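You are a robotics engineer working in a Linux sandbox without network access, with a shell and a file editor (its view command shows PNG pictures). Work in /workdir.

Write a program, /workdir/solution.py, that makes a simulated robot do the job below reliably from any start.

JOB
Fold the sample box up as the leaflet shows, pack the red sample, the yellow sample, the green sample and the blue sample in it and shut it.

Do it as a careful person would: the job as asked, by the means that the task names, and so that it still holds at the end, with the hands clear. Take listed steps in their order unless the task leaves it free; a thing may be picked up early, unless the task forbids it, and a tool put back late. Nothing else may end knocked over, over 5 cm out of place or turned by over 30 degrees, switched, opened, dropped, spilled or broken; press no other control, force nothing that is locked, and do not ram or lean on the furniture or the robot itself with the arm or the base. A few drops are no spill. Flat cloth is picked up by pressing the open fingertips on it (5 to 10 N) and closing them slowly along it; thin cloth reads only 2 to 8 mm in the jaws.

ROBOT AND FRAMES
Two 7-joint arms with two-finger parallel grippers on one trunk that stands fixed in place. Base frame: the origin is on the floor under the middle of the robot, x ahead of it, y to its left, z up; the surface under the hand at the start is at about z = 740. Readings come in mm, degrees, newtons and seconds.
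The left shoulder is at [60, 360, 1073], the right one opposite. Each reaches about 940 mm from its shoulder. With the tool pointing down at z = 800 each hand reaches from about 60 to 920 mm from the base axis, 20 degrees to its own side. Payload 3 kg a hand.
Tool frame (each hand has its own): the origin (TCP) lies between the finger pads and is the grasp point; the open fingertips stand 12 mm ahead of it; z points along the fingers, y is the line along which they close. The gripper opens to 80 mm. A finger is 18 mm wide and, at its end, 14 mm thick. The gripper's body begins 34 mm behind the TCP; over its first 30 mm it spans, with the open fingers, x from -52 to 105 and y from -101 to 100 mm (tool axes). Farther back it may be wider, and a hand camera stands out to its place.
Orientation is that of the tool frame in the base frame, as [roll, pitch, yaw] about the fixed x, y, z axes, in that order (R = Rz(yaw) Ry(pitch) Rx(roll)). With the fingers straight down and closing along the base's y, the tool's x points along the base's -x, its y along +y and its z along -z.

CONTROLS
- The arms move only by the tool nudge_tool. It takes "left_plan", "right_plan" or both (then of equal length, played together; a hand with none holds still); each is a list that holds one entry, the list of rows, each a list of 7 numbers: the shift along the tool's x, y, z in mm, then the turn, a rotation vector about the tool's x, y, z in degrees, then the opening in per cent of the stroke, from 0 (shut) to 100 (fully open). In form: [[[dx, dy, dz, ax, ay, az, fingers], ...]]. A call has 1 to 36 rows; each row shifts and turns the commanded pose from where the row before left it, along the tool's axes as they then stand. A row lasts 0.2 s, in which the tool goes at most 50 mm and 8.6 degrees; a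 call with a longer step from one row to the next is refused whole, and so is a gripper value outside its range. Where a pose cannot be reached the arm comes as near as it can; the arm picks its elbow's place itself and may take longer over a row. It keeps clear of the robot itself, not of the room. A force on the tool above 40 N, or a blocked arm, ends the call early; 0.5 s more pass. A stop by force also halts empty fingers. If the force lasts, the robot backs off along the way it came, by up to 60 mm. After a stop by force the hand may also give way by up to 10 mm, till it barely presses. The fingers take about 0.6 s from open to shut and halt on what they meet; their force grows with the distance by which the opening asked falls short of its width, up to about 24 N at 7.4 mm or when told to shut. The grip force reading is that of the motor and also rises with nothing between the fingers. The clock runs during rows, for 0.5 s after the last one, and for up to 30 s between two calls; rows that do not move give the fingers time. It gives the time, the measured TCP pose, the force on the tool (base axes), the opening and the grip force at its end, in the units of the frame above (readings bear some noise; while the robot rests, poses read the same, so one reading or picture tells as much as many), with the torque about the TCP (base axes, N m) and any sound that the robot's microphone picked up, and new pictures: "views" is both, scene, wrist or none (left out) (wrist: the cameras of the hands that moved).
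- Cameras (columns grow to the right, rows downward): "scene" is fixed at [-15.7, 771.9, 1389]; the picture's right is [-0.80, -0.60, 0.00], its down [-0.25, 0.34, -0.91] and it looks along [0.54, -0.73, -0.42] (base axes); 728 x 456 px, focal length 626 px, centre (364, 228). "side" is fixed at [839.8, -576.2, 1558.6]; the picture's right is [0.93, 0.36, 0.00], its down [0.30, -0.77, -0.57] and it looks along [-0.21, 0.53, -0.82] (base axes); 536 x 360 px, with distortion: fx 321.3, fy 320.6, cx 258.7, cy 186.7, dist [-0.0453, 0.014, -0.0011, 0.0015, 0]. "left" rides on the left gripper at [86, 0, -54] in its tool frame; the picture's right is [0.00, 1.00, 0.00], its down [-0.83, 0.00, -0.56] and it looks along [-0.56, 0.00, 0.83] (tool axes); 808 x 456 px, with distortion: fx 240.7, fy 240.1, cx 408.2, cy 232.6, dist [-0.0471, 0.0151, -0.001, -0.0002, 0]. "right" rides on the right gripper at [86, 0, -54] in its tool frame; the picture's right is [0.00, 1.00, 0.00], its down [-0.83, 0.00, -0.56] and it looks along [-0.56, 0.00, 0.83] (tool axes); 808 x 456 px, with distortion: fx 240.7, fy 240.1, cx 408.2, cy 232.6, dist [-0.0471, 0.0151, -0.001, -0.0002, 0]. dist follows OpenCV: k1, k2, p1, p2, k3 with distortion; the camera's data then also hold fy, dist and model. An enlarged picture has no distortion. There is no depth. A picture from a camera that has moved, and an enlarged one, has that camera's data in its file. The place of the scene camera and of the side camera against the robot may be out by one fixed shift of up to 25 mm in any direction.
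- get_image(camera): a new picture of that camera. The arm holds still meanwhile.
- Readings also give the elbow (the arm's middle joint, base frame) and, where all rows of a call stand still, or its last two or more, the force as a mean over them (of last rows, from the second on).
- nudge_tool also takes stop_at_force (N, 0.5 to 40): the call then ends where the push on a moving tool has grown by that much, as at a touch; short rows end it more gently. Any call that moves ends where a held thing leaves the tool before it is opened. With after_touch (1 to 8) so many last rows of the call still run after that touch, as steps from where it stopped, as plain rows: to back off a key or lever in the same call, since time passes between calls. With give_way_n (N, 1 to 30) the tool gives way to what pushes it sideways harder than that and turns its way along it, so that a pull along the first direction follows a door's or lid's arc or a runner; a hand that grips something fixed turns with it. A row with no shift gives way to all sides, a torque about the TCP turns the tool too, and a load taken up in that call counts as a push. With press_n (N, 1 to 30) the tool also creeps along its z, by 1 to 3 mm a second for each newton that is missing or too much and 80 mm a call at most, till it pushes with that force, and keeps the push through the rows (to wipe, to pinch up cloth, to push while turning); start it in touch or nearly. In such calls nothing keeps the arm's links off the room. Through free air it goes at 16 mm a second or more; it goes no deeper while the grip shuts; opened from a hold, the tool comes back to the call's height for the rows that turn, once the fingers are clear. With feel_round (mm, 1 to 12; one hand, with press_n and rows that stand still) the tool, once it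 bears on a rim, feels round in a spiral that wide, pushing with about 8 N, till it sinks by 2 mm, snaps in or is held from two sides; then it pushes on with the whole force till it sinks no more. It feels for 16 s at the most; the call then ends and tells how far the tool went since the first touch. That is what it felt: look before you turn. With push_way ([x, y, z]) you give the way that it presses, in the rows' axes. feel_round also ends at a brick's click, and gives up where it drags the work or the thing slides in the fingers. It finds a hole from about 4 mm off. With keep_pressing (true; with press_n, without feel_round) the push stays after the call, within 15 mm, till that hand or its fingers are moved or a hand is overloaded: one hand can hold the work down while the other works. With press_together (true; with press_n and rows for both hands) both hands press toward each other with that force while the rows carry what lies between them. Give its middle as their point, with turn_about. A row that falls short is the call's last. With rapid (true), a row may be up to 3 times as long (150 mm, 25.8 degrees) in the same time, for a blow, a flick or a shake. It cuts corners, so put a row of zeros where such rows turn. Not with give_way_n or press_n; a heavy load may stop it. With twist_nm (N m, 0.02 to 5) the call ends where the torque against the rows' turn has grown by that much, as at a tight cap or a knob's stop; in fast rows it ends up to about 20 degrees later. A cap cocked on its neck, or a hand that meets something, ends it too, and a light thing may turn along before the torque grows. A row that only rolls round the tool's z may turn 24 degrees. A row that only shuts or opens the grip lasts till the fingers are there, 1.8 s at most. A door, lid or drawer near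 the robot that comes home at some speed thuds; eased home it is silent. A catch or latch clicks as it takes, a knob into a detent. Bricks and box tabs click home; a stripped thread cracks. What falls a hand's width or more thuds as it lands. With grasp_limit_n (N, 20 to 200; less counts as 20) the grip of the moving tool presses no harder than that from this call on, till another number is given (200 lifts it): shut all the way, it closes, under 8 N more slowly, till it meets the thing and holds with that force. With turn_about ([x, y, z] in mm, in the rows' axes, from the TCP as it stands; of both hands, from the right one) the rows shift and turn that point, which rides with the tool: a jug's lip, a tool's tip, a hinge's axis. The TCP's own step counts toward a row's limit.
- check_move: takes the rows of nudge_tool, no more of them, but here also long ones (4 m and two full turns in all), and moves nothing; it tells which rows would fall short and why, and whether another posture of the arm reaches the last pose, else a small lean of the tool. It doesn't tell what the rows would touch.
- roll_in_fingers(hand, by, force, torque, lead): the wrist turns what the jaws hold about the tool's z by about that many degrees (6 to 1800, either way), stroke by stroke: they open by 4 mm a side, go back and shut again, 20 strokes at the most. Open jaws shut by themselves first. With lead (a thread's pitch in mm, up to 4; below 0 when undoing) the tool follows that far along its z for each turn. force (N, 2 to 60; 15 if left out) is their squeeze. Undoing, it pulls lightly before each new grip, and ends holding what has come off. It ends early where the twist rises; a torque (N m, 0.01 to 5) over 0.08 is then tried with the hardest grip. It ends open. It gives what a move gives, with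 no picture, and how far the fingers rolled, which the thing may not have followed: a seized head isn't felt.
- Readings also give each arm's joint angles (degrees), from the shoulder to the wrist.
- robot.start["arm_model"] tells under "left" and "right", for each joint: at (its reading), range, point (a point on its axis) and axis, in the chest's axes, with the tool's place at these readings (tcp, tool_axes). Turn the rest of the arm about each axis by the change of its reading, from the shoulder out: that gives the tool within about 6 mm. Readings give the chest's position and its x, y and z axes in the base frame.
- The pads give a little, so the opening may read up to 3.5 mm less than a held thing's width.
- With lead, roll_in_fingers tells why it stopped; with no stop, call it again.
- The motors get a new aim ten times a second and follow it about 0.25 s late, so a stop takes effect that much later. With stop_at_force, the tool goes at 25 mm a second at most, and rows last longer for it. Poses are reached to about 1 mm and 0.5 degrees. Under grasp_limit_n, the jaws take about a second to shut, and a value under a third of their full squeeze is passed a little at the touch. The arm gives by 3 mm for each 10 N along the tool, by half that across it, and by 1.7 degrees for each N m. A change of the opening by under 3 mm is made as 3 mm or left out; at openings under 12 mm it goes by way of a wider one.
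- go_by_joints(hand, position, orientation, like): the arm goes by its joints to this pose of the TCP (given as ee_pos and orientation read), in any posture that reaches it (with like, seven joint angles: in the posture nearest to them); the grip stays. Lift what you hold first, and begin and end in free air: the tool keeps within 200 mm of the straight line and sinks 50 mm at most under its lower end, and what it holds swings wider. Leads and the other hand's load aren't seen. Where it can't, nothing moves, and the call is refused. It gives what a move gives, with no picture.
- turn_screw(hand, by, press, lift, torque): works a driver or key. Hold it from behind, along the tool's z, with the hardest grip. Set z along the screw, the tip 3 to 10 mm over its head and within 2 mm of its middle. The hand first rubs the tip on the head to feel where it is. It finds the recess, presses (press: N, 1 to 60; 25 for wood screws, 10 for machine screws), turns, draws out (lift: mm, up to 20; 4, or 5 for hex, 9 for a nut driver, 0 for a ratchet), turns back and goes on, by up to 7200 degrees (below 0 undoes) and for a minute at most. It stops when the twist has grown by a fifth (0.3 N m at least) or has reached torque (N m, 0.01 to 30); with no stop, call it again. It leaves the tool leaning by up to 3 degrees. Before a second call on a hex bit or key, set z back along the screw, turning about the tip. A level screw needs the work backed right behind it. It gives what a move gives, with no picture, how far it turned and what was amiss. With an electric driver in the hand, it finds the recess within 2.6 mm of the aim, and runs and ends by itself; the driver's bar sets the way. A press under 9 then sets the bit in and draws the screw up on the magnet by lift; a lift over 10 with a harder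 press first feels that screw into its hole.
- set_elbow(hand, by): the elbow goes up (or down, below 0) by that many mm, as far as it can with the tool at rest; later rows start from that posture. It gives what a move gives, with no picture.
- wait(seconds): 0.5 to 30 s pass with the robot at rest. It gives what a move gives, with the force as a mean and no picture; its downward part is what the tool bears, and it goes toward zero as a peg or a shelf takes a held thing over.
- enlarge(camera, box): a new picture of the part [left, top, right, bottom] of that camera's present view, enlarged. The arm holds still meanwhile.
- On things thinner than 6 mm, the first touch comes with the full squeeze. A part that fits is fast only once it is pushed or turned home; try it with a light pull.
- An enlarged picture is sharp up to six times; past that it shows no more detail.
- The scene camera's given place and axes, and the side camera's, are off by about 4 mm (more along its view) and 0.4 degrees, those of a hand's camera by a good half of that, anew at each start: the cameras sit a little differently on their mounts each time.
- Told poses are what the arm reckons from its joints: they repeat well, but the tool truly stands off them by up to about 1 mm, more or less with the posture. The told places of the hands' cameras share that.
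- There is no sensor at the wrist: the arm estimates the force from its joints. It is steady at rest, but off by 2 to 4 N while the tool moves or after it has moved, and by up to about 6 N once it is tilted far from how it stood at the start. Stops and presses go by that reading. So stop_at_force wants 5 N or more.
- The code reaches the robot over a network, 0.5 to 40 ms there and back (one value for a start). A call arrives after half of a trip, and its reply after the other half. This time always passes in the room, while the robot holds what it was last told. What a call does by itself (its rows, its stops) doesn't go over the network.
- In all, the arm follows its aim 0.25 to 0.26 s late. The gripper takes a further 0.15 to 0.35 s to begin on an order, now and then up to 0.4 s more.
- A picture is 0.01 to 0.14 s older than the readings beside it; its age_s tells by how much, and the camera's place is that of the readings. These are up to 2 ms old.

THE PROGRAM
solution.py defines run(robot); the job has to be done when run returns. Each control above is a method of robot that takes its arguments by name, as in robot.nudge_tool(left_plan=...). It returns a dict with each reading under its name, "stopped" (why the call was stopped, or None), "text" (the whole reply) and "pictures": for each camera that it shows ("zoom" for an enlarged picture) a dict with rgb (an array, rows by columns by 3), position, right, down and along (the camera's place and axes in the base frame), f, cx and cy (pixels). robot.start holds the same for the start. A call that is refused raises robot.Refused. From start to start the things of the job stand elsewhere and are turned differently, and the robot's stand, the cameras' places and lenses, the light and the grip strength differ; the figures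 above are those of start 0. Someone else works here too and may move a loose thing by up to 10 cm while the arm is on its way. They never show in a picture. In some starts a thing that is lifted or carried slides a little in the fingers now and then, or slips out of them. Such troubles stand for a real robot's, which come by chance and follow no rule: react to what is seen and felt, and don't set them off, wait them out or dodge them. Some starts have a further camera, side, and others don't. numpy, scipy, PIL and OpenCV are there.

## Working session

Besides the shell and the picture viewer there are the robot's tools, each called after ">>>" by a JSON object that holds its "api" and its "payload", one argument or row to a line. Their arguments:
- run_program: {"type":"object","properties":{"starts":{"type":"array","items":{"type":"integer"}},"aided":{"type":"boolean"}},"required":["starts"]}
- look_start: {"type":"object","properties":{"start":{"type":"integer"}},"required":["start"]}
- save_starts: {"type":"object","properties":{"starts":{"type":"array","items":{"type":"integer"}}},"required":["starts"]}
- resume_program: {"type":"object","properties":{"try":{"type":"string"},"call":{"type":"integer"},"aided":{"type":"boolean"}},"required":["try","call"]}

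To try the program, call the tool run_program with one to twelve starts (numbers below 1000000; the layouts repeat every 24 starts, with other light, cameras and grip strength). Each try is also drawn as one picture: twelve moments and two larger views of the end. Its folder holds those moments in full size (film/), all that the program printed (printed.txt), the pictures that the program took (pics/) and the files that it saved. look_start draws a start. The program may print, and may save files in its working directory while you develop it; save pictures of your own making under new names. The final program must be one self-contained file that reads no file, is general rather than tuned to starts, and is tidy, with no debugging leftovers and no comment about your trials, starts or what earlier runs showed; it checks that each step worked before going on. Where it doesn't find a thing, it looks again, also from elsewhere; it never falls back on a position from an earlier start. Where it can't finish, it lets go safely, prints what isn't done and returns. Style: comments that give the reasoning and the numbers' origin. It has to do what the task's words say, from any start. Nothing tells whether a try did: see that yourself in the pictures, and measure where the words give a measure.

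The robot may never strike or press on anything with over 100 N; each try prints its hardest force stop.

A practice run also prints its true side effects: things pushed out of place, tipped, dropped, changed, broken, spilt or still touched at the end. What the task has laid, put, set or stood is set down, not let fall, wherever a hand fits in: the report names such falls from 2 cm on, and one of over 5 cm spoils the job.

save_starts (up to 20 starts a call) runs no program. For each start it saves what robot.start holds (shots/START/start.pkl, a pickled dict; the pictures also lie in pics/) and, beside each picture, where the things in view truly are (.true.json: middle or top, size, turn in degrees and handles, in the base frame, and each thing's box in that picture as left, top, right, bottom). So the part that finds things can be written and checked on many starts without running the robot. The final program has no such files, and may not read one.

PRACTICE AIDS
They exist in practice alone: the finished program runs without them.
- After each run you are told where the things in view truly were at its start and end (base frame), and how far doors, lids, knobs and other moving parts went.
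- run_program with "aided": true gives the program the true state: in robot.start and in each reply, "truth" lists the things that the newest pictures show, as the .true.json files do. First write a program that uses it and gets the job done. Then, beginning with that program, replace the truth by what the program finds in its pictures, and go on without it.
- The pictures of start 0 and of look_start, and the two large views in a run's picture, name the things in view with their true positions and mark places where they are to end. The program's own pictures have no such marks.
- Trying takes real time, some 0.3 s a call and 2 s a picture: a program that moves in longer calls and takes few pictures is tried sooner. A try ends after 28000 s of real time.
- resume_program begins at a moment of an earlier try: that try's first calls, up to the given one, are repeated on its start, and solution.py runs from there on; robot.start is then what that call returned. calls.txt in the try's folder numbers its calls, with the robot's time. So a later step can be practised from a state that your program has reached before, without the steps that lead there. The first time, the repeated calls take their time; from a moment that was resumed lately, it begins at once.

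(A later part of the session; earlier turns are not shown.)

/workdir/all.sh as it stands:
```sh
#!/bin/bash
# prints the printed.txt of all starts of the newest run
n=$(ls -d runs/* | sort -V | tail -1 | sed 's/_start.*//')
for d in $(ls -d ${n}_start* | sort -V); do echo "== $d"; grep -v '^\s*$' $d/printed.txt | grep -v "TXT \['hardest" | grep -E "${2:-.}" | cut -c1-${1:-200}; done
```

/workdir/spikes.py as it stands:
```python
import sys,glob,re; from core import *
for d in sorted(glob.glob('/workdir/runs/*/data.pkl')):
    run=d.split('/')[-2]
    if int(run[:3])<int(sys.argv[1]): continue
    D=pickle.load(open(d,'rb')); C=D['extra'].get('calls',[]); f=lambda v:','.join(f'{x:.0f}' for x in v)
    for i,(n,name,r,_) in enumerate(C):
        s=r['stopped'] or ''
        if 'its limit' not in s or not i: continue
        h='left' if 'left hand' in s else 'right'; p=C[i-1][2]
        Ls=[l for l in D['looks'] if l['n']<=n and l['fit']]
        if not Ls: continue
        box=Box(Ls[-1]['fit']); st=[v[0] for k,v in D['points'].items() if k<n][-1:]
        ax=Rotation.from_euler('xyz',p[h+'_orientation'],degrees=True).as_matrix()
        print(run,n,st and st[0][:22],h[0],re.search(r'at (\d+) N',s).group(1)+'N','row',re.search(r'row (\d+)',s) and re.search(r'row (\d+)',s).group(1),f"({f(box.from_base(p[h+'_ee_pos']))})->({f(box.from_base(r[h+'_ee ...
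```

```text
truly, at the start (base frame, mm): sample box middle [686.0, -272.0, 741.0], turned 169.0 degrees; red sample middle [631.0, -23.0, 755.0], turned -105.0 degrees; sample box inside top [686.0, -274.0, 743.0], turned 169.0 degrees; yellow sample middle [768.0, -55.0, 755.0], turned 66.0 degrees; green sample middle [836.0, -105.0, 755.0], turned 109.0 degrees; blue sample middle [709.0, 37.0, 755.0], turned -125.0 degrees; piston needle middle [447.0, 110.0, 772.0], turned 90.0 degrees; piston needle middle [447.0, 160.0, 772.0], turned 90.0 degrees; sample box right back ear middle [557.0, -342.0, 741.0], turned to 0.0 degrees (shut 90.0, open 0.0); piston needle middle [447.0, 210.0, 772.0], turned 90.0 degrees; sample box right side middle [574.0, -250.0, 741.0], turned to 0.0 degrees (shut 90.0, open 0.0); sample box right lid wing middle [549.0, -435.0, 741.0], turned to 0.0 degrees (shut 90.0, open 0.0); valve spring middle [399.0, 110.0, 760.0], turned 90.0 degrees; valve spring middle [399.0, 160.0, 760.0], turned 90.0 degrees; needle stand middle [423.0, 160.0, 757.0], turned -90.0 degrees; valve spring middle [399.0, 210.0, 760.0], turned 90.0 degrees
truly, at the end (base frame, mm): sample box middle [623.0, -228.0, 741.0], turned 180.0 degrees; red sample middle [660.0, -252.0, 758.0], turned -180.0 degrees; sample box inside top [623.0, -229.0, 743.0], turned 180.0 degrees; yellow sample middle [660.0, -207.0, 758.0], turned -180.0 degrees; green sample middle [581.0, -251.0, 758.0], turned 180.0 degrees; blue sample middle [584.0, -204.0, 758.0], turned 180.0 degrees; sample box lid middle [623.0, -235.0, 784.0], turned to 94.7 degrees (shut 90.0, open 0.0); sample box back wall middle [622.0, -300.0, 764.0], turned to 87.4 degrees (shut 90.0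, open 0.0); sample box right back ear middle [557.0, -295.0, 764.0], turned to 90.3 degrees (shut 90.0, open 0.0); sample box right lid wing middle [537.0, -232.0, 767.0], turned to 94.0 degrees (shut 90.0, open 0.0); sample box wall top middle [623.0, -159.0, 787.0], turned to 80.7 degrees (shut 90.0, open 0.0); sample box right side middle [531.0, -227.0, 764.0], turned to 90.4 degrees (shut 90.0, open 0.0); sample box left back ear middle [688.0, -296.0, 764.0], turned to 90.1 degrees (shut 90.0, open 0.0); sample box left lid wing middle [708.0, -233.0, 767.0], turned to 95.8 degrees (shut 90.0, open 0.0); sample box lid flap middle [623.0, -167.0, 763.0], turned to 85.0 degrees (shut 90.0, open 0.0); sample box inner wall middle [623.0, -163.0, 765.0], turned to 98.3 degrees (shut 90.0, open 0.0)
truly, parts that move: sample box right back ear turns from 90 (shut) to 0 (open) degrees: 0 at the start, -57.4 to 168.3 on the way, 90.3 at the end; sample box right side turns from 90 (shut) to 0 (open) degrees: 0 at the start, -1.5 to 154.3 on the way, 90.4 at the end; sample box right lid wing turns from 90 (shut) to 0 (open) degrees: 0 at the start, 0 to 158.4 on the way, 94 at the end; sample box back wall turns from 90 (shut) to 0 (open) degrees: -0 at the start, -0.2 to 90.6 on the way, 87.4 at the end; sample box lid turns from 90 (shut) to 0 (open) degrees: -0 at the start, -4.1 to 94.7 on the way, 94.7 at the end; sample box left back ear turns from 90 (shut) to 0 (open) degrees: 0 at the start, -62.1 to 166.4 on the way, 90.1 at the end; sample box left side turns from 90 (shut) to 0 (open) degrees: 0 at the start, 0 to 155.8 on the way, 90.4 at the end; sample box front wall turns from 90 (shut) to 0 (open) degrees: -0 at the start, -0 to 90.7 on the way, 89.4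 at the end

start 64: the program ran to its end; ended at 1580 s after 761 calls; force stops 0; side effects: none; picture: runs/084_start64/film.png
truly, at the start (base frame, mm): sample box middle [714.0, -124.0, 741.0], turned -179.0 degrees; red sample middle [554.0, 130.0, 755.0], turned -1.0 degrees; sample box inside top [714.0, -125.0, 743.0], turned -179.0 degrees; yellow sample middle [894.0, 59.0, 755.0], turned -73.0 degrees; green sample middle [542.0, 24.0, 755.0], turned 91.0 degrees; blue sample middle [835.0, 68.0, 755.0], turned 79.0 degrees; leaflet middle [737.0, 410.0, 873.0], turned -90.0 degrees; sample box right back ear middle [603.0, -220.0, 741.0], turned to 0.0 degrees (shut 90.0, open 0.0); sample box back wall middle [717.0, -218.0, 741.0], turned to -0.0 degrees (shut 90.0, open 0.0); sample box right lid wing middle [615.0, -312.0, 741.0], turned to 0.0 degrees (shut 90.0, open 0.0); sample box lid middle [719.0, -307.0, 741.0], turned to -0.0 degrees (shut 90.0, open 0.0); blue bonnet middle [413.0, 390.0, 770.0], turned 90.0 degrees; piston needle middle [397.0, 310.0, 772.0], turned 90.0 degrees; piston needle middle [397.0, 260.0, 772.0], turned 90.0 degrees; sample box right side middle [600.0, -126.0, 741.0], turned to 0.0 degrees (shut 90.0, open 0.0); piston needle middle [397.0, 210.0, 772.0], turned 90.0 degrees
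truly, at the end (base frame, mm): sample box middle [596.0, -166.0, 741.0], turned -180.0 degrees; red sample middle [634.0, -197.0, 758.0], turned 4.0 degrees; sample box inside top [596.0, -167.0, 743.0], turned -180.0 degrees; yellow sample middle [631.0, -144.0, 758.0], turned -180.0 degrees; green sample middle [558.0, -190.0, 758.0], turned 0.0 degrees; blue sample middle [554.0, -143.0, 758.0], turned -1.0 degrees; sample box lid middle [596.0, -173.0, 783.0], turned to 95.2 degrees (shut 90.0, open 0.0); sample box back wall middle [596.0, -238.0, 764.0], turned to 87.5 degrees (shut 90.0, open 0.0); sample box right back ear middle [530.0, -234.0, 764.0], turned to 90.4 degrees (shut 90.0, open 0.0); sample box right lid wing middle [510.0, -171.0, 766.0], turned to 94.2 degrees (shut 90.0, open 0.0); sample box wall top middle [596.0, -97.0, 787.0], turned to 86.0 degrees (shut 90.0, open 0.0); sample box right side middle [504.0, -166.0, 764.0], turned to 90.0 degrees (shut 90.0, open 0.0); sample box left back ear middle [662.0, -234.0, 764.0], turned to 90.2 degrees (shut 90.0, open 0.0); sample box left lid wing middle [681.0, -171.0, 766.0], turned to 96.6 degrees (shut 90.0, open 0.0); sample box inner wall middle [596.0, -101.0, 765.0], turned to 93.1 degrees (shut 90.0, open 0.0); sample box lid flap middle [596.0, -106.0, 762.0], turned to 84.4 degrees (shut 90.0, open 0.0)
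truly, parts that move: sample box right back ear turns from 90 (shut) to 0 (open) degrees: 0 at the start, -37.3 to 169.3 on the way, 90.4 at the end; sample box back wall turns from 90 (shut) to 0 (open) degrees: -0 at the start, -0.2 to 90.6 on the way, 87.5 at the end; sample box right lid wing turns from 90 (shut) to 0 (open) degrees: 0 at the start, 0 to 158.6 on the way, 94.2 at the end; sample box lid turns from 90 (shut) to 0 (open) degrees: -0 at the start, -1.9 to 95.2 on the way, 95.2 at the end; sample box right side turns from 90 (shut) to 0 (open) degrees: 0 at the start, -0.9 to 148.9 on the way, 90 at the end; sample box lid flap turns from 90 (shut) to 0 (open) degrees: 0 at the start, 0 to 126 on the way, 84.4 at the end; sample box right front ear turns from 90 (shut) to 0 (open) degrees: -0 at the start, -37.4 to 154.7 on the way, 89.6 at the end; sample box left back ear turns from 90 (shut) to 0 (open) degrees: 0 at the start, -60.9 to 165.7 on the way, 90.2 at the end

start 68: the program ran to its end; ended at 1552 s after 721 calls; force stops 0; side effects: none; picture: runs/084_start68/film.png
truly, at the start (base frame, mm): sample box middle [707.0, -303.0, 741.0], turned 176.0 degrees; red sample middle [565.0, -110.0, 755.0], turned -170.0 degrees; sample box inside top [706.0, -305.0, 743.0], turned 176.0 degrees; yellow sample middle [817.0, -70.0, 755.0], turned 14.0 degrees; green sample middle [649.0, -30.0, 755.0], turned -170.0 degrees; blue sample middle [753.0, 34.0, 755.0], turned -39.0 degrees; piston needle middle [397.0, 160.0, 772.0], turned 90.0 degrees; piston needle middle [397.0, 110.0, 772.0], turned 90.0 degrees; piston needle middle [397.0, 210.0, 772.0], turned 90.0 degrees; leaflet middle [737.0, 310.0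, 873.0], turned -90.0 degrees; blue bonnet middle [413.0, 290.0, 770.0], turned 90.0 degrees; needle stand middle [373.0, 160.0, 757.0], turned -90.0 degrees; sample box right side middle [593.0, -294.0, 741.0], turned to 0.0 degrees (shut 90.0, open 0.0); valve spring middle [349.0, 160.0, 760.0], turned 90.0 degrees; valve spring middle [349.0, 110.0, 760.0], turned 90.0 degrees; sample box right front ear middle [600.0, -198.0, 741.0], turned to -0.0 degrees (shut 90.0, open 0.0)
truly, at the end (base frame, mm): sample box middle [596.0, -228.0, 741.0], turned -180.0 degrees; red sample middle [638.0, -249.0, 758.0], turned -180.0 degrees; sample box inside top [596.0, -229.0, 743.0], turned -180.0 degrees; yellow sample middle [638.0, -204.0, 758.0], turned 0.0 degrees; green sample middle [560.0, -252.0, 758.0], turned -180.0 degrees; blue sample middle [557.0, -204.0, 758.0], turned 0.0 degrees; sample box lid middle [596.0, -235.0, 785.0], turned to 93.7 degrees (shut 90.0, open 0.0); sample box back wall middle [596.0, -300.0, 764.0], turned to 87.3 degrees (shut 90.0, open 0.0); sample box right back ear middle [531.0, -296.0, 764.0], turned to 89.8 degrees (shut 90.0, open 0.0); sample box right lid wing middle [511.0, -232.0, 768.0], turned to 94.6 degrees (shut 90.0, open 0.0); sample box wall top middle [596.0, -159.0, 787.0], turned to 86.8 degrees (shut 90.0, open 0.0); sample box right side middle [505.0, -228.0, 764.0], turned to 90.6 degrees (shut 90.0, open 0.0); sample box left back ear middle [662.0, -296.0, 764.0], turned to 89.7 degrees (shut 90.0, open 0.0); sample box lid flap middle [596.0, -167.0, 766.0], turned to 86.0 degrees (shut 90.0, open 0.0); sample box left lid wing middle [682.0, -232.0, 768.0], turned to 96.1 degrees (shut 90.0,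 open 0.0); sample box inner wall middle [596.0, -163.0, 765.0], turned to 92.2 degrees (shut 90.0, open 0.0)
truly, parts that move: sample box right side turns from 90 (shut) to 0 (open) degrees: 0 at the start, -1 to 156.1 on the way, 90.6 at the end; sample box right front ear turns from 90 (shut) to 0 (open) degrees: -0 at the start, -63.5 to 150.5 on the way, 89.6 at the end; sample box right back ear turns from 90 (shut) to 0 (open) degrees: 0 at the start, -63.4 to 167.2 on the way, 89.8 at the end; sample box back wall turns from 90 (shut) to 0 (open) degrees: -0 at the start, -0.1 to 90.6 on the way, 87.3 at the end; sample box front wall turns from 90 (shut) to 0 (open) degrees: -0 at the start, -0 to 90.7 on the way, 89.4 at the end; sample box lid turns from 90 (shut) to 0 (open) degrees: -0 at the start, -3.5 to 93.7 on the way, 93.7 at the end; sample box left back ear turns from 90 (shut) to 0 (open) degrees: 0 at the start, -53 to 169.1 on the way, 89.7 at the end; sample box left side turns from 90 (shut) to 0 (open) degrees: 0 at the start, 0 to 153.1 on the way, 90.4 at the end
```

```bash
cd /workdir; python3 spikes.py 084 | cut -c1-170; grep -v '^\s*$' runs/084_start54/printed.txt | tail -22 | cut -c1-230; echo; ./all.sh 150 '^[a-zA-Z]' | grep -v '^END' | grep -v 'The box is folded'
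```

```text
084_start54 330 raise_front r 40N row 19 (1,-50,16)->(2,-51,17) F(-5,-2,27) w30 lean5.7
084_start58 391 bend_in_air['flap'] l 40N row 1 (-0,20,16)->(0,18,16) F(-6,5,24) w79 lean8.1
084_start59 170 turn_ear[-1, -1] l 233N row 4 (-3,157,17)->(-5,152,14) F(-8,4,28) w50 lean13.6
   right cost4 askew-40 aside0 lean0 open60 (629,20)->(604,7,0)
   off [-5.   0.  15.1] -1 tilt 0  |596,-227,0 y0 t0
   right cost0 askew0 aside0 lean0 open50 (596,6)->(635,-207,0)
   off [ 4.1 -0.1 15.1] 0 tilt 0 BW45 |596,-227,0 y0 t0
#676 look2 ok 434/469 2s d(-1.1,-1.1,0.0) NS85/91 BW46/45 LID1/0 FWG101/97
>> #676 pack['green'] t=1378 real=1561
   right cost0 askew0 aside0 lean0 open50 (783,-84)->(555,-251,0)
   off [ 4.   1.1 15.1] 0 tilt 0 BW45 |596,-227,0 y0 t0
#704 look2 ok 433/466 1s d(-1.0,-0.9,0.1) NS86/91 BW46/45 LID1/0 FWG101/97
>> #704 pack['blue'] t=1426 real=1607
   right cost0 askew0 aside0 lean0 open50 (709,-37)->(555,-207,180)
   off [-0.9 -0.1 15.1] 0 tilt 0 BW45 |596,-227,0 y0 t0
#732 look2 ok 442/472 1s d(-1.3,-0.8,0.1) NS85/91 BW46/45 LID1/0 FWG101/97
#738 look2 ok 436/466 1s d(-1.2,-1.1,0.0) NS86/91 BW46/45 LID1/0 FWG101/97
>> #738 shut_lid t=1488 real=1668
#741 look1 NONE 75/212 2s d(-1.2,-1.1,0.0) NS86/91 FWG101/97
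shutting the lid: the lid jams
#761 look2 NONE 30/468 18s d(-3.2,-65.1,0.0) NS86/91 BW46/48 LID1/36 FWG101/97
#763 look2 NONE 14/441 16s d(-3.2,-65.1,0.0) NS86/91 BW46/48 LID1/36 FWG101/97
#765 look2 NONE 14/384 15s d(-3.2,-65.1,0.0) NS86/91 BW46/48 LID1/36 FWG101/97
Stopped at: the box is not to be seen. Not done: shutting the lid.
END 767 NBE92 FBE90 BW48 LID36 FL75 NW94 FWG97 |598,-163,0 y0 t0 real=1814

== runs/084_start48
== runs/084_start50
moving the yellow sample: it is not in the jaws
== runs/084_start52
== runs/084_start53
== runs/084_start54
raising the front wall: stopped in row 19 (right hand): the force on the tool passed its limit at 40 N (the readings are from after the stop); the com
shutting the lid: the lid jams
Stopped at: the box is not to be seen. Not done: shutting the lid.
== runs/084_start56
raising a side: the finger has slipped off the card's edge
raising a side: the finger has slipped off the card's edge
== runs/084_start58
bending a wing or the flap: stopped in row 1 (left hand): the force on the tool passed its limit at 40 N (the readings are from after the stop); the c
== runs/084_start59
turning an ear in: stopped in row 4 (left hand): the force on the tool passed its limit at 233 N (the readings are from after the stop); the commanded
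== runs/084_start60
== runs/084_start61
== runs/084_start64
raising a side: the finger has slipped off the card's edge
moving the yellow sample: stopped in row 4 (left hand): the arm was blocked; the commanded pose is now the measured one
== runs/084_start68
```

```bash
cd /workdir && ls && wc -l src/* && cat src/80* && cat src/90*
```

```text
__pycache__
all.sh
armfk.py
build.py
calls.py
core.py
dev.py
devlib.py
ed.py
guard.py
last.sh
lay.py
lib0.py
lib1.py
mk.sh
ortho.py
pics
reach.py
refit.py
resee.py
runs
shots
showsee.py
solution.py
spikes.py
src
start0
steps.py
tools_list.py
v
wrap.txt
    11 src/00_head.py
    84 src/10_geometry.py
   166 src/20_box.py
    91 src/30_camera.py
   158 src/40_fit.py
   190 src/50_samples.py
    89 src/55_table.py
   261 src/60_rig.py
   256 src/65_plan.py
   161 src/70_look.py
   251 src/72_pack.py
   282 src/75_fold.py
   191 src/80_lid.py
    57 src/90_run.py
  2248 total
# ---------------------------------------------------------------------------
# The back wall and the lid with its wings and flap
# ---------------------------------------------------------------------------

HIGH = 230.0  # clears the lid when it stands up
# For the wings and the flap: a point on the crease, the way out, the way along the crease.
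HEMS = {("wing", 1): (vec(LID_U, -216, 0), X, -Y), ("wing", -1): (vec(-LID_U, -216, 0), -X, -Y),
        "flap": (vec(0, FLAP_V, 0), -Y, -X)}
LEANING = {"back": (-2, 95), "lid": (-4, 100)}


def raise_back(rig, work, length):
    """Tip the tray toward the left hand, so that the right gets a finger under the lid's end.

    length is how far that end lies from the back wall's crease.
    """
    def tipped(angle, opening=0):
        pivot, turn = vec(0, HALF_V + CARD / 2, 0), rot(X, -angle)
        return pivot + turn @ (vec(-20, 68.5, 40) - pivot), turn @ tool(0), opening

    axes, opening = tool(0, 40, -Y), 60 if rig.box["flap"] < 20 else 80

    def hook(v, z):
        """The tip of the lower pad at (v, z)."""
        return vec(20, v, z) - TIP * axes[:, 2] + opening / 2 * axes[:, 1], axes, opening

    def arc(angle, radius=length - 20):
        c, s = cos_sin(angle)
        return hook(-HALF_V - radius * c, radius * s)

    rig.hover("right", hook(-85 - length, 0), HIGH)
    come_over(rig, "left", tipped(0, 40), 110)
    rig.descend("left", tipped(0, 40))
    rig.grip("left", 0)
    if not 5 < rig.width("left") < 13:
        raise Trouble("the front wall is not in the jaws")
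    # The hold serves to set the box square again, which the folding has nudged.
    rig.box = rig.box.changed({key: work[key] for key in PLACE})
    rig.go("left", tipped(0), step=6, turn=3)
    rig.hover("right", hook(-85 - length, 0), HIGH)
    rig.go("left", *sweep(tipped, 0, 15, 5), step=5, turn=3)
    rig.go("right", hook(-80 - length, 75), step=20)
    rig.sync("right")
    under = 21 if rig.box["flap"] < 20 else 24
    hooked = 32 if rig.box["flap"] < 20 else 45
    rig.go("right", arc(under), *sweep(arc, under, hooked, 3), step=10)
    rig.go("left", *sweep(tipped, 15, 0, 5), (tipped(0)[0] - 3 * Z, None, None), step=4, turn=3)
    rig.go("right", *sweep(arc, hooked, 98, 12), step=12)
    rig.wait(SET_TIME)
    rig.go("right", *sweep(arc, 98, 37, 9), arc(37, length + 30), arc(50, length + 80), step=15)
    rig.grip("left", 50)
    rig.rise("left", 110, step=20)
    rig.box = rig.box.changed({"back": 41, "lid": 9})


def bend_in_air(rig, name):
    """Pinch a wing or the flap of the leaning lid and turn the hand about its crease."""
    hinge, outward, along = HEMS[name]
    # The fingers come 30 degrees off a wing's crease: any squarer, the arm would not reach.
    cone, aside = (90, 0) if name == "flap" else (30, FINGER_HALF)
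    flip = 180 * (name == ("wing", -1))  # keeps the last joint off its end

    def pinch(back, angle, lift=0.0, opening=0):
        c, s = cos_sin(angle)
        spoke = c * outward + s * Z
        c, s = cos_sin(cone)
        behind, x = c * along + s * spoke, s * along - c * spoke
        turn, shift = unfold({"back": back})["lid"]
        return (turn @ (hinge + 24 * spoke + lift * Z + TIP * behind - aside * x) + shift,
                turn @ np.stack([x, np.cross(x, behind), -behind], 1) @ rot(Z, flip), opening)

    rig.hover("right", pinch(35, 45, 60, 80), HIGH)
    hold_down(rig, "left", 0, 28, PIN["left"])
    # The open hand comes down half turned and a little too deep, so the lid meets its pad.
    lean = rig.box["back"] + 0.75 * rig.box["lid"] - 10
    rig.go("right", pinch(lean, 45, 60, 80), step=20)
    rig.sync("right")
    rig.go("right", pinch(lean, 45, 0, 80), step=10)
    rig.grip("right", 0)
    if not 0.5 < rig.width("right") < 6:
        raise Trouble("the card is not in the jaws")
    # By the flap, which comes last, the lid is laid down again.
    end = 0 if name == "flap" else 45
    rig.go("right", *sweep(pinch, (lean, 45), (end, 98), 8), step=12)
    rig.wait(5 if name == "flap" else 0.5)
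    rig.grip("right", 50)
    rig.shift("right", -60 * rig.aimed("right")[1][:, 2], step=20)
    rig.rise("left", 110, step=20)
    rig.box = rig.box.changed({name: 50, **({"back": 6, "lid": 5} if name == "flap" else {})})


def crease_on_table(rig, name):
    """Lay a wing or the flap over onto the lid with one fingertip, the table backing the lid."""
    hinge, outward, _ = HEMS[name]
    # A wing must keep 95 degrees to pass inside the side. The flap must keep under 90: the
    # box has no latch, and only the flap's spring against the front wall holds the lid.
    if name == "flap":
        axes, lead, furthest = tool(0), 2, 128
    else:
        axes, lead, furthest, hinge = tool(90), 5, 165, hinge + 36 * Y

    def pad(out, z):
        """The outer pad so far beyond the crease, its tip so far above it."""
        return hinge + (out - 25) * outward + (z + TIP + CARD / 2) * Z, axes, 50

    def against(angle):
        """Leading a little, since the pushed lid gives way."""
        c, s = cos_sin(angle)
        return pad(26 * c + CARD / 2 * s - lead * min(1, (180 - angle) / 60), 26 * s - CARD / 2 * c)

    rig.hover("right", pad(42, 0), 130)
    hold_down(rig, "left", 0, 28, PIN["left"])
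    glance(rig, ["right"])
    # The pad takes the cut edge 10 mm above its tip, and by it draws the lid down flat.
    edge = on_panel(name, rig.box.state, hinge + FLAP * outward) - hinge
    out, z = edge @ outward, edge[2] - CARD / 2 - 10
    rig.descend("right", pad(out + 16, z))
    rig.go("right", pad(out - 3, z), *sweep(against, 80, furthest, 8), step=4)
    rig.wait(SET_TIME)
    rig.go("right", *sweep(against, furthest, 90, 6), pad(12, 28), step=8)
    step_off(rig, "right", 100)
    rig.box = rig.box.changed({name: 0.59 * furthest})


def fold_lid(job):
    """Back wall up, wings and flap in. They set only on the table, so the wall goes up twice."""
    rig, work = job.rig, job.work

    def leaning():
        return rig.box["back"] > 25

    insist(job, "raising the back wall", lambda: raise_back(rig, work, -FLAP_V + FLAP - HALF_V), leaning, LEANING, HIGH)
    for name in HEMS:
        insist(job, "bending a wing or the flap", lambda: bend_in_air(rig, name),
               lambda: rig.box[name] > 35, {**LEANING, name: (-4, 110)}, HIGH)
    for name, least in (("flap", 64), (("wing", 1), 91), (("wing", -1), 91)):
        insist(job, "creasing a wing or the flap", lambda: crease_on_table(rig, name),
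               lambda: rig.box[name] > least, {name: (20, 130)})
    insist(job, "raising the back wall", lambda: raise_back(rig, work, -FLAP_V - HALF_V), leaning, LEANING, HIGH)


def shut_lid(rig):
    """The right hand swings the lid over while the left steadies the box, then tucks the flap in."""
    def on_lid(back, lid, lean=30):
        """The shut fingertips on the lid's outer face, 95 mm from its crease."""
        axes = tool(90, lean, -Y)
        turn, shift = unfold({"back": back, "lid": lid})["lid"]
        point = turn @ vec(0, LID_V - 95, -CARD / 2) + shift
        return point - TIP * axes[:, 2] - 7.5 * abs(turn[:, 2] @ axes[:, 0]) * turn[:, 2], axes, 0

    def corner(v, z):
        """The left hand, leaning back, with its fingertips' lowest corner at (v, z)."""
        axes = tool(-90, 25, Y)
        return vec(0, v, z) - axes @ vec(-FINGER_HALF, 0, TIP), axes, 80

    def on_flap(angle):
        _, v, z = on_panel("flap", {"back": 90.5, "lid": 69, "flap": angle}, (0, FLAP_V - FLAP, -CARD / 2))
        return corner(v - 1.2, z - 2.7)

    back, lid = rig.box["back"] - 5, rig.box["lid"] - 4
    lean = np.clip(80 - 0.52 * (back + lid), 30, 60)
    behind, axes, _ = on_lid(back, lid, lean)
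    rig.hover("right", (behind + vec(0, -45, 100), axes, 0), HIGH)
    hold_down(rig, "left", 0, 70, tool(-90, 45, Y), newtons=20, top=RIM)
    behind, axes, _ = on_lid(back, lid, lean)
    rig.go("right", (behind + vec(0, -45, 100), axes, 0), (behind + vec(0, -40, 5), axes, 0), step=20)
    rig.sync("right")
    upright = min(lid + 8, 58)
    rig.go("right", on_lid(back, lid, lean), *sweep(on_lid, (back, lid, lean), (88, upright, 30), 8),
           *sweep(on_lid, (88, upright), (90.5, 58), 6), step=12)
    # Straight up first: a finger that slid on the wall would drag the box along.
    rig.shift("left", 12 * Z, step=4)
    rig.shift("left", 40 * Y, step=10)
    rig.go("left", corner(95, 62), step=5)
    rig.go("right", on_lid(90.5, 69), step=6)
    rig.go("left", on_flap(rig.box["flap"]), *sweep(on_flap, rig.box["flap"], 102, 5), step=3, hold=1)
    for angle in (75, 81):
        rig.go("right", on_lid(90, angle), step=4, hold=1)
        if rig.force("right")[2] > 15:
            raise Trouble("the lid jams")
    rig.shift("left", vec(0, 30, 10), step=10)
    rig.shift("left", vec(0, 60, 60), step=20)
    # A little past level: the lid comes up again by some degrees.
    for angle in (86, 90, 93, 96):
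        rig.go("right", on_lid(90, angle), step=4, hold=1)
        if rig.force("right")[2] > 12:
            break
    rig.wait(SET_TIME)
    rig.go("right", on_lid(90, 88), on_lid(90, 80), step=2)
    rig.shift("right", vec(0, -50, 80), step=10)
    rig.box = rig.box.changed({"back": 88, "lid": 93, "flap": 86})
# ---------------------------------------------------------------------------
# The job
# ---------------------------------------------------------------------------

def get_ready(job):
    """Find everything, make room and slide the blank to where both arms can work on it."""
    rig = job.rig
    overview = survey(rig)
    job.table = Table(overview, rig.box)
    for name in HUES:
        if not job.see(name, overview):
            search(job, name)
    job.table.map_heights(job.samples.values())
    job.work = choose_work_place(job.table, rig.box, job.samples.values())
    clear_the_way(job)
    slide_blank(job)
    stand_clear(rig, "right")
    rig.sink["left"] += feel_height(rig, "left", 0, 95, tool(-90))


def pack_all(job):
    """Pack the samples in their order, until one look into the box shows all four."""
    for _ in range(3):
        for name in HUES:
            pack(job, name)
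        views = inspect(job.rig, LEANING, HIGH)
        for name in HUES:
            if not job.see(name, views):
                search(job, name)
        if all(job.is_packed(name) for name in HUES):
            return
    if not all(job.is_inside(name) for name in HUES):
        raise Trouble("the samples do not all stay in the box")


def shut(job):
    rig = job.rig
    insist(job, "shutting the lid", lambda: shut_lid(rig),
           lambda: rig.box["back"] > 80 and rig.box["back"] + rig.box["lid"] > 172, LEANING, HIGH)


def run(robot):
    job = Job(robot)
    steps = [("finding the things", lambda: get_ready(job)),
             ("folding the tray", lambda: fold_tray(job)),
             ("folding the lid", lambda: fold_lid(job)),
             ("packing the samples", lambda: pack_all(job)),
             ("shutting the lid", lambda: shut(job))]
    while steps:
        try:
            steps[0][1]()
        except Exception as trouble:  # whatever the cause, the hands have to let go
            print(f"Stopped at: {trouble}. Not done: {', '.join(what for what, _ in steps)}.")
            let_go(job.rig)
            return
        del steps[0]
    print("The box is folded, packed and shut.")
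```

```bash
cd /workdir && cat src/75*
```

```text
# ---------------------------------------------------------------------------
# Folding the tray: sides, ears, front wall
#
# A crease springs back: held for 8 s it keeps about 0.59 of the angle it was bent to,
# so each one is bent well past where it is to stand. One hand pins the card meanwhile.
# ---------------------------------------------------------------------------

SET_TIME = 8.0
# A pinning hand leans a little away from the other, which keeps the wrists apart. The lid
# is never pinned: it may overhang the table's edge, and can then kick back hard.
PIN = {"left": tool(-90, 8, Y), "right": tool(90, 8, -Y)}


def insist(job, what, step, done, scans, height=190):
    """Repeat a step until what is seen after it is as it should be."""
    for _ in range(6):
        if done():
            return
        try:
            if not bring_to_work_place(job):
                step()
        except Trouble as trouble:
            print(f"{what}: {trouble}")
            let_go(job.rig)
        follow_samples(job, inspect(job.rig, scans, height))
        if job.box_is_empty() and clear_the_way(job):
            inspect(job.rig, scans, height)
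    if not done():
        raise Trouble(what)


def step_off(rig, worker, height=65):
    """The working hand leaves sideways first: rising, the holder would meet its forearm."""
    rig.rise(worker, height, step=20)
    rig.shift(worker, vec(0, 110 if worker == "left" else -110, 30))
    rig.rise(OTHER[worker], 110, step=20)


def drag_blank(rig, work):
    """Fingertips grip the card better than the table does, though they creep by a sixth of the way."""
    stand_clear(rig, "left")
    hold_down(rig, "right", 0, 0, PIN["right"], newtons=12)
    rig.shift("right", 1.15 * (work.origin - rig.box.origin) @ rig.box.axes, step=8)
    rig.rise("right", 110, step=20)
    rig.box = rig.box.changed({"x": work["x"], "y": work["y"]})


def turn_blank(rig, work):
    """One hand would twist on the spot; two, set wide apart, turn the blank."""
    stand_clear(rig, "left")
    hold_down(rig, "right", 0, -105, PIN["right"], newtons=12)
    hold_down(rig, "left", 0, 140, PIN["left"], newtons=12)
    gap = (work.origin - rig.box.origin) @ rig.box.axes
    turn = wrap(work["yaw"] - rig.box["yaw"])

    def route(hand):
        position, axes, _ = rig.aimed(hand)
        return sweep(lambda f: (rot(Z, f * turn) @ position + f * gap, rot(Z, f * turn) @ axes, None), 0, 1.1, 4)

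    rig.go_both({hand: route(hand) for hand in HANDS}, step=6, turn=3)
    rig.go_both({hand: [(rig.aimed(hand)[0] + 100 * Z, None, None)] for hand in HANDS}, step=20)
    rig.box = rig.box.changed({key: work[key] for key in PLACE})


def bring_to_work_place(job):
    """Slide the empty box nearer if it is too far off to be worked on. Returns whether it was."""
    rig, work = job.rig, job.work
    if np.linalg.norm(work.origin - rig.box.origin) > 25 and job.box_is_empty():
        drag_blank(rig, work)
    elif abs(wrap(rig.box["yaw"])) > 8 and rig.box["top"] < 8:
        turn_blank(rig, work)
    else:
        return False
    return True


def slide_blank(job):
    rig, work = job.rig, job.work
    insist(job, "sliding the blank", lambda: turn_blank(rig, work),
           lambda: np.linalg.norm(work.origin - rig.box.origin) < 8 and abs(wrap(rig.box["yaw"])) < 2, {})


def buckle_up(rig, hand, toward, radius):
    """Raise a flat panel by its cut edge, against which a fingertip stands on the table.

    No finger gets under card that lies flat, but pressed edge-on with 12 N the card
    sticks to the finger and follows it round an arc about the crease. Returns whether it
    did: a finger that has lost the edge is carried on far past the arc's end.
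    """
    press = {"press_n": 12, "push_way": rig.way(hand, toward), "keep_pressing": True}
    rig.go(hand, STAY, hold=6, **press)
    start = rig.aimed(hand)[0]

    def arc(angle):
        c, s = cos_sin(angle)
        return start + radius * ((1 - c) * toward + s * Z), None, None

    rig.go(hand, *sweep(arc, 0, 63, 21), hold=10, **press)
    return (rig.at(hand) - arc(63)[0]) @ toward < 40


def raise_side(rig, s):
    name = ("side", s)
    axes = tool(90, 23, -Y)  # leaning less, the two forearms would touch

    def pusher(out, z):
        """The finger's outer face so far beyond the crease, its tip so high."""
        return vec(s * (HALF_U + out + FINGER), -55, z + 0.2) - tip_drop(axes), axes, 0

    def against(angle):
        """The fingertip's edge on the side's outer face, 33 mm from the crease."""
        c, n = cos_sin(angle)
        return pusher(33 * c + CARD / 2 * n, CARD / 2 + 33 * n - CARD / 2 * c)

    rig.hover("right", pusher(56, 0), 110)
    hold_down(rig, "left", -5 - s * 25, 58, PIN["left"])
    glance(rig, ["right"])
    if rig.box[name] < 20:
        # Aimed a little low, the tip stands firmly on the table, or past its edge under the card.
        rig.descend("right", pusher(51, -2.5))
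        if not buckle_up(rig, "right", -s * X, SIDE):
            raise Trouble("the finger has slipped off the card's edge")
        rig.shift("right", vec(s * 12, 0, 4), step=5)  # rising at once, the finger would lift the blank
        rig.hover("right", pusher(58, 0), 80)
    rig.descend("right", pusher(58, 15))
    rig.go("right", *(pusher(*p) for p in ((56, 4), (38, 4), (30, 14), (20, 24), (10, 30))),
           *sweep(against, 70, 130, 6), step=5)
    rig.go("right", *sweep(against, 130, 168, 6), step=4)
    rig.wait(SET_TIME)
    rig.go("right", *sweep(against, 168, 80, 8), pusher(25, 36), step=10)
    step_off(rig, "right")
    # Bent this far, the side drags its ears over the flat walls, which splays them.
    rig.box = rig.box.changed({name: 87, ("ear", s, 1): -20, ("ear", s, -1): -20})


def turn_ear(rig, s, t):
    """Sweep an ear round with the edge of one pad of the open hand."""
    name = ("ear", s, t)
    hinge, sense = vec(s * HALF_U, t * EAR_V, 19), s * t
    # At the front the camera is turned away from the other hand.
    flip = 180 * (s > 0 and t > 0)
    pad = np.sign(rot(Z, sense * 60) @ (s * X) @ tool(flip - 30 * sense)[:, 1])
    corners = lattice([-FINGER_HALF, FINGER_HALF], [pad * 40, pad * (40 + FINGER)], [0])

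    def against(angle):
        """The hand turns at either end, or its other finger would meet the side, and its flare the ear."""
        axes = tool(flip - sense * min(max(30, 18 - 0.6 * angle), 180 - angle))
        turn = rot(Z, sense * angle)
        along, outward = turn @ (t * Y), turn @ (s * X)
        corner = min(corners @ axes.T, key=lambda corner: corner @ outward)
        return hinge + 38 * along + CARD / 2 * outward - corner, axes, 80

    start = -52  # 20 degrees beyond the furthest that an ear is splayed
    rig.hover("right", (vec(s * 100, -60, 0), against(start)[1], 80), 110)
    hold_down(rig, "left", -s * 48 * (t > 0), 162, tool(-90, 14, Y), opening=50)
    rig.go("right", (vec(s * 100, -60, 70), None, None))
    come_over(rig, "right", against(start), 70)
    rig.descend("right", against(start))
    # A front ear should stop short of square, to lie under the rolled wall. A back ear must not:
    # the rising back wall would jam under it. A long hold would let the side sag.
    furthest = 154 if t > 0 else 168
    rig.go("right", *sweep(against, start, furthest, 22), step=10)
    rig.wait(1)
    rig.go("right", *sweep(against, furthest, 65, 7), step=15)
    step_off(rig, "right")
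    rig.box = rig.box.changed({name: 0.54 * furthest})


def inner_wall_end(front, roll):
    """The (v, z) of the inner wall's outer face at its end; its upper crease takes 3/4 of the roll."""
    angles = {"front": front, "top": 0.75 * roll, "inner": 0.25 * roll}
    return on_panel("inner", angles, (0, HALF_V + WALL + WALL_TOP + INNER, -CARD / 2))[1:]


def outer_finger(v, z, opening):
    """The left hand with the outer face of its finger on the box's side at v, its tip z high."""
    return vec(0, v + FINGER + opening / 2, z + TIP), tool(0), opening


def lift_inner_wall(rig):
    rig.hover("left", outer_finger(172, 0, 0), 110)
    hold_down(rig, "right", 0, -100, PIN["right"])
    glance(rig, ["left"])
    rig.descend("left", outer_finger(172, 0, 0))
    buckle_up(rig, "left", -Y, 47)
    here = rig.aimed("left")[0]
    rig.go("left", (here + vec(0, 5, 15), None, None), (here + vec(0, 60, 15), None, None), step=10)
    rig.sync("left")
    rig.rise("right", 110, step=20)
    rig.box = rig.box.changed({"top": 18})


def raise_front(rig):
    """Push the front wall up by the inner wall's end, along a path on which that does not slip."""
    def against(front, roll, opening):
        v, z = inner_wall_end(front, roll)
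        return outer_finger(v, max(2, z - 12), opening)

    rig.hover("left", outer_finger(174, 4, 0), 110)
    hold_down(rig, "right", 0, -58, tool(90, 6, -Y), opening=30)  # between the back ears
    glance(rig, ["left"])
    rig.descend("left", outer_finger(174, 4, 0))
    # The upper creases bend by 20 degrees before they pass enough on to the lowest one.
    # Opening the hand moves its palm away from the wall's end and from the other hand.
    front, roll = rig.box["front"], rig.box["top"] + rig.box["inner"]
    path = [(front + (72 - front) * part, max(21 + more, roll + min(more, 20)), opening) for part, more, opening in
            ((0, 7, 0), (0.15, 11, 0), (0.3, 17, 14), (0.45, 24, 26), (0.62, 29, 38), (0.83, 34, 38), (1, 34, 38))]
    rig.go("left", *(against(*p) for p in path), step=5)
    rig.wait(5)
    rig.go("left", against(60, path[-1][1] - 5, 38), outer_finger(150, 80, 38), step=10)
    rig.rise("right", 110, step=20)
    rig.box = rig.box.changed({"front": 37, "top": max(32, roll), "inner": 1})


def roll_inner_wall(rig):
    """Roll the inner wall over the ears and squeeze it till its tabs stand over their slots."""
    def fork(inner, outer, z):
        """The pads at these v, the TCP so high."""
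        return vec(0, (inner + outer) / 2, z), None, outer - inner

    rig.hover("left", outer_finger(150, 72, 38), 120)
    hold_down(rig, "right", 0, -108, tool(90, 12, -Y))
    glance(rig, ["left"])
    rig.descend("left", outer_finger(150, 72, 38))
    # Pressing down rather than in keeps the front wall near 80 degrees and bends the
    # upper crease. Further in, the wall would push the ears into the inner wall's way.
    path = ((110, 72), (92, 76), (75, 76), (62, 72), (54, 66), (50, 60), (48, 54), (47, 48))
    rig.go("left", *(outer_finger(v, z, 38) for v, z in path), step=5)
    # The outer finger now backs the front wall while the other bends the second crease,
    # then takes a new, low hold and draws the tabs along the base.
    path = ((54, 88, 58), (47, 84, 55), (45, 80, 50), (46, 77, 44), (49, 75, 38), (53, 75, 33),
            (44, 76, 32), (34, 76, 28), (34, 76, 25), (38, 75, 22), (44, 74, 18),
            (50, 74, 17), (56, 73.5, 17), (62, 73.5, 17), (68, 73.5, 17))
    for p in path:
        rig.go("left", fork(*p), step=3, hold=3)
    rig.grip("left", 0)
    # The tabs scrape along the base and come in slowly, till the three layers measure 9.3 mm.
    # If the jaws stall, the wall's end has caught on the pad, and opening a little frees it.
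    for _ in range(25):
        width = rig.width("left")
        if width < 9.8:
            break
        rig.go("left", STAY, hold=10)
        if rig.width("left") > width - 0.15:
            rig.grip("left", width + 5)
            rig.grip("left", 0)
    # With the grip eased to 9 N the palm presses the wall's top down past the fingers.
    rig.shift("left", -5 * Z, step=3, hold=5)
    rig.go("left", (None, None, 6), hold=8)
    rig.shift("left", -9 * Z, step=3, hold=6)
    rig.go("left", (rig.aimed("left")[0] + 12 * Z, None, 50), hold=3)
    rig.rise("left", 110, step=20)
    rig.rise("right", 110, step=20)
    rig.box = rig.box.changed({"front": 89.5, "top": 79, "inner": 100, **dict.fromkeys(SIDES, 90),
                               ("ear", 1, 1): 90, ("ear", -1, 1): 90})


def press_tabs_home(rig):
    """Press on the wall's top with 20 N; each tab clicks."""
    stand_clear(rig, "right")
    come_over(rig, "left", (vec(0, 68, 63), tool(0), 0), 110)
    rig.descend("left", (vec(0, 68, 63), tool(0), 0))
    rig.go("left", (vec(0, 68, 48), None, None), step=2, hold=3)
    rig.rise("left", 110, step=20)
    rig.box = rig.box.changed({"top": 87, "inner": 92})


def fold_tray(job):
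    rig = job.rig
    for s in (1, -1):
        insist(job, "raising a side", lambda: raise_side(rig, s), lambda: rig.box["side", s] > 78,
               {("side", s): (-2, 110), ("ear", s, 1): (-50, 10), ("ear", s, -1): (-50, 10)})
    for name in EARS:
        insist(job, "turning an ear in", lambda: turn_ear(rig, *name[1:]),
               lambda: rig.box[name] > (70 if name[2] > 0 else 84), {name: (-50, 130)})
    insist(job, "lifting the inner wall", lambda: lift_inner_wall(rig),
           lambda: rig.box["top"] > 8, {"top": (-4, 70)})
    insist(job, "raising the front wall", lambda: raise_front(rig),
           lambda: rig.box["front"] > 25, {"front": (-2, 80), "top": (-4, 100)})
    insist(job, "rolling the inner wall in", lambda: roll_inner_wall(rig),
           lambda: rig.box["front"] > 84, {"front": (-2, 95), "top": (-4, 120)})
    insist(job, "locking the front wall", lambda: press_tabs_home(rig), lambda: rig.clicks > 0, {})
```

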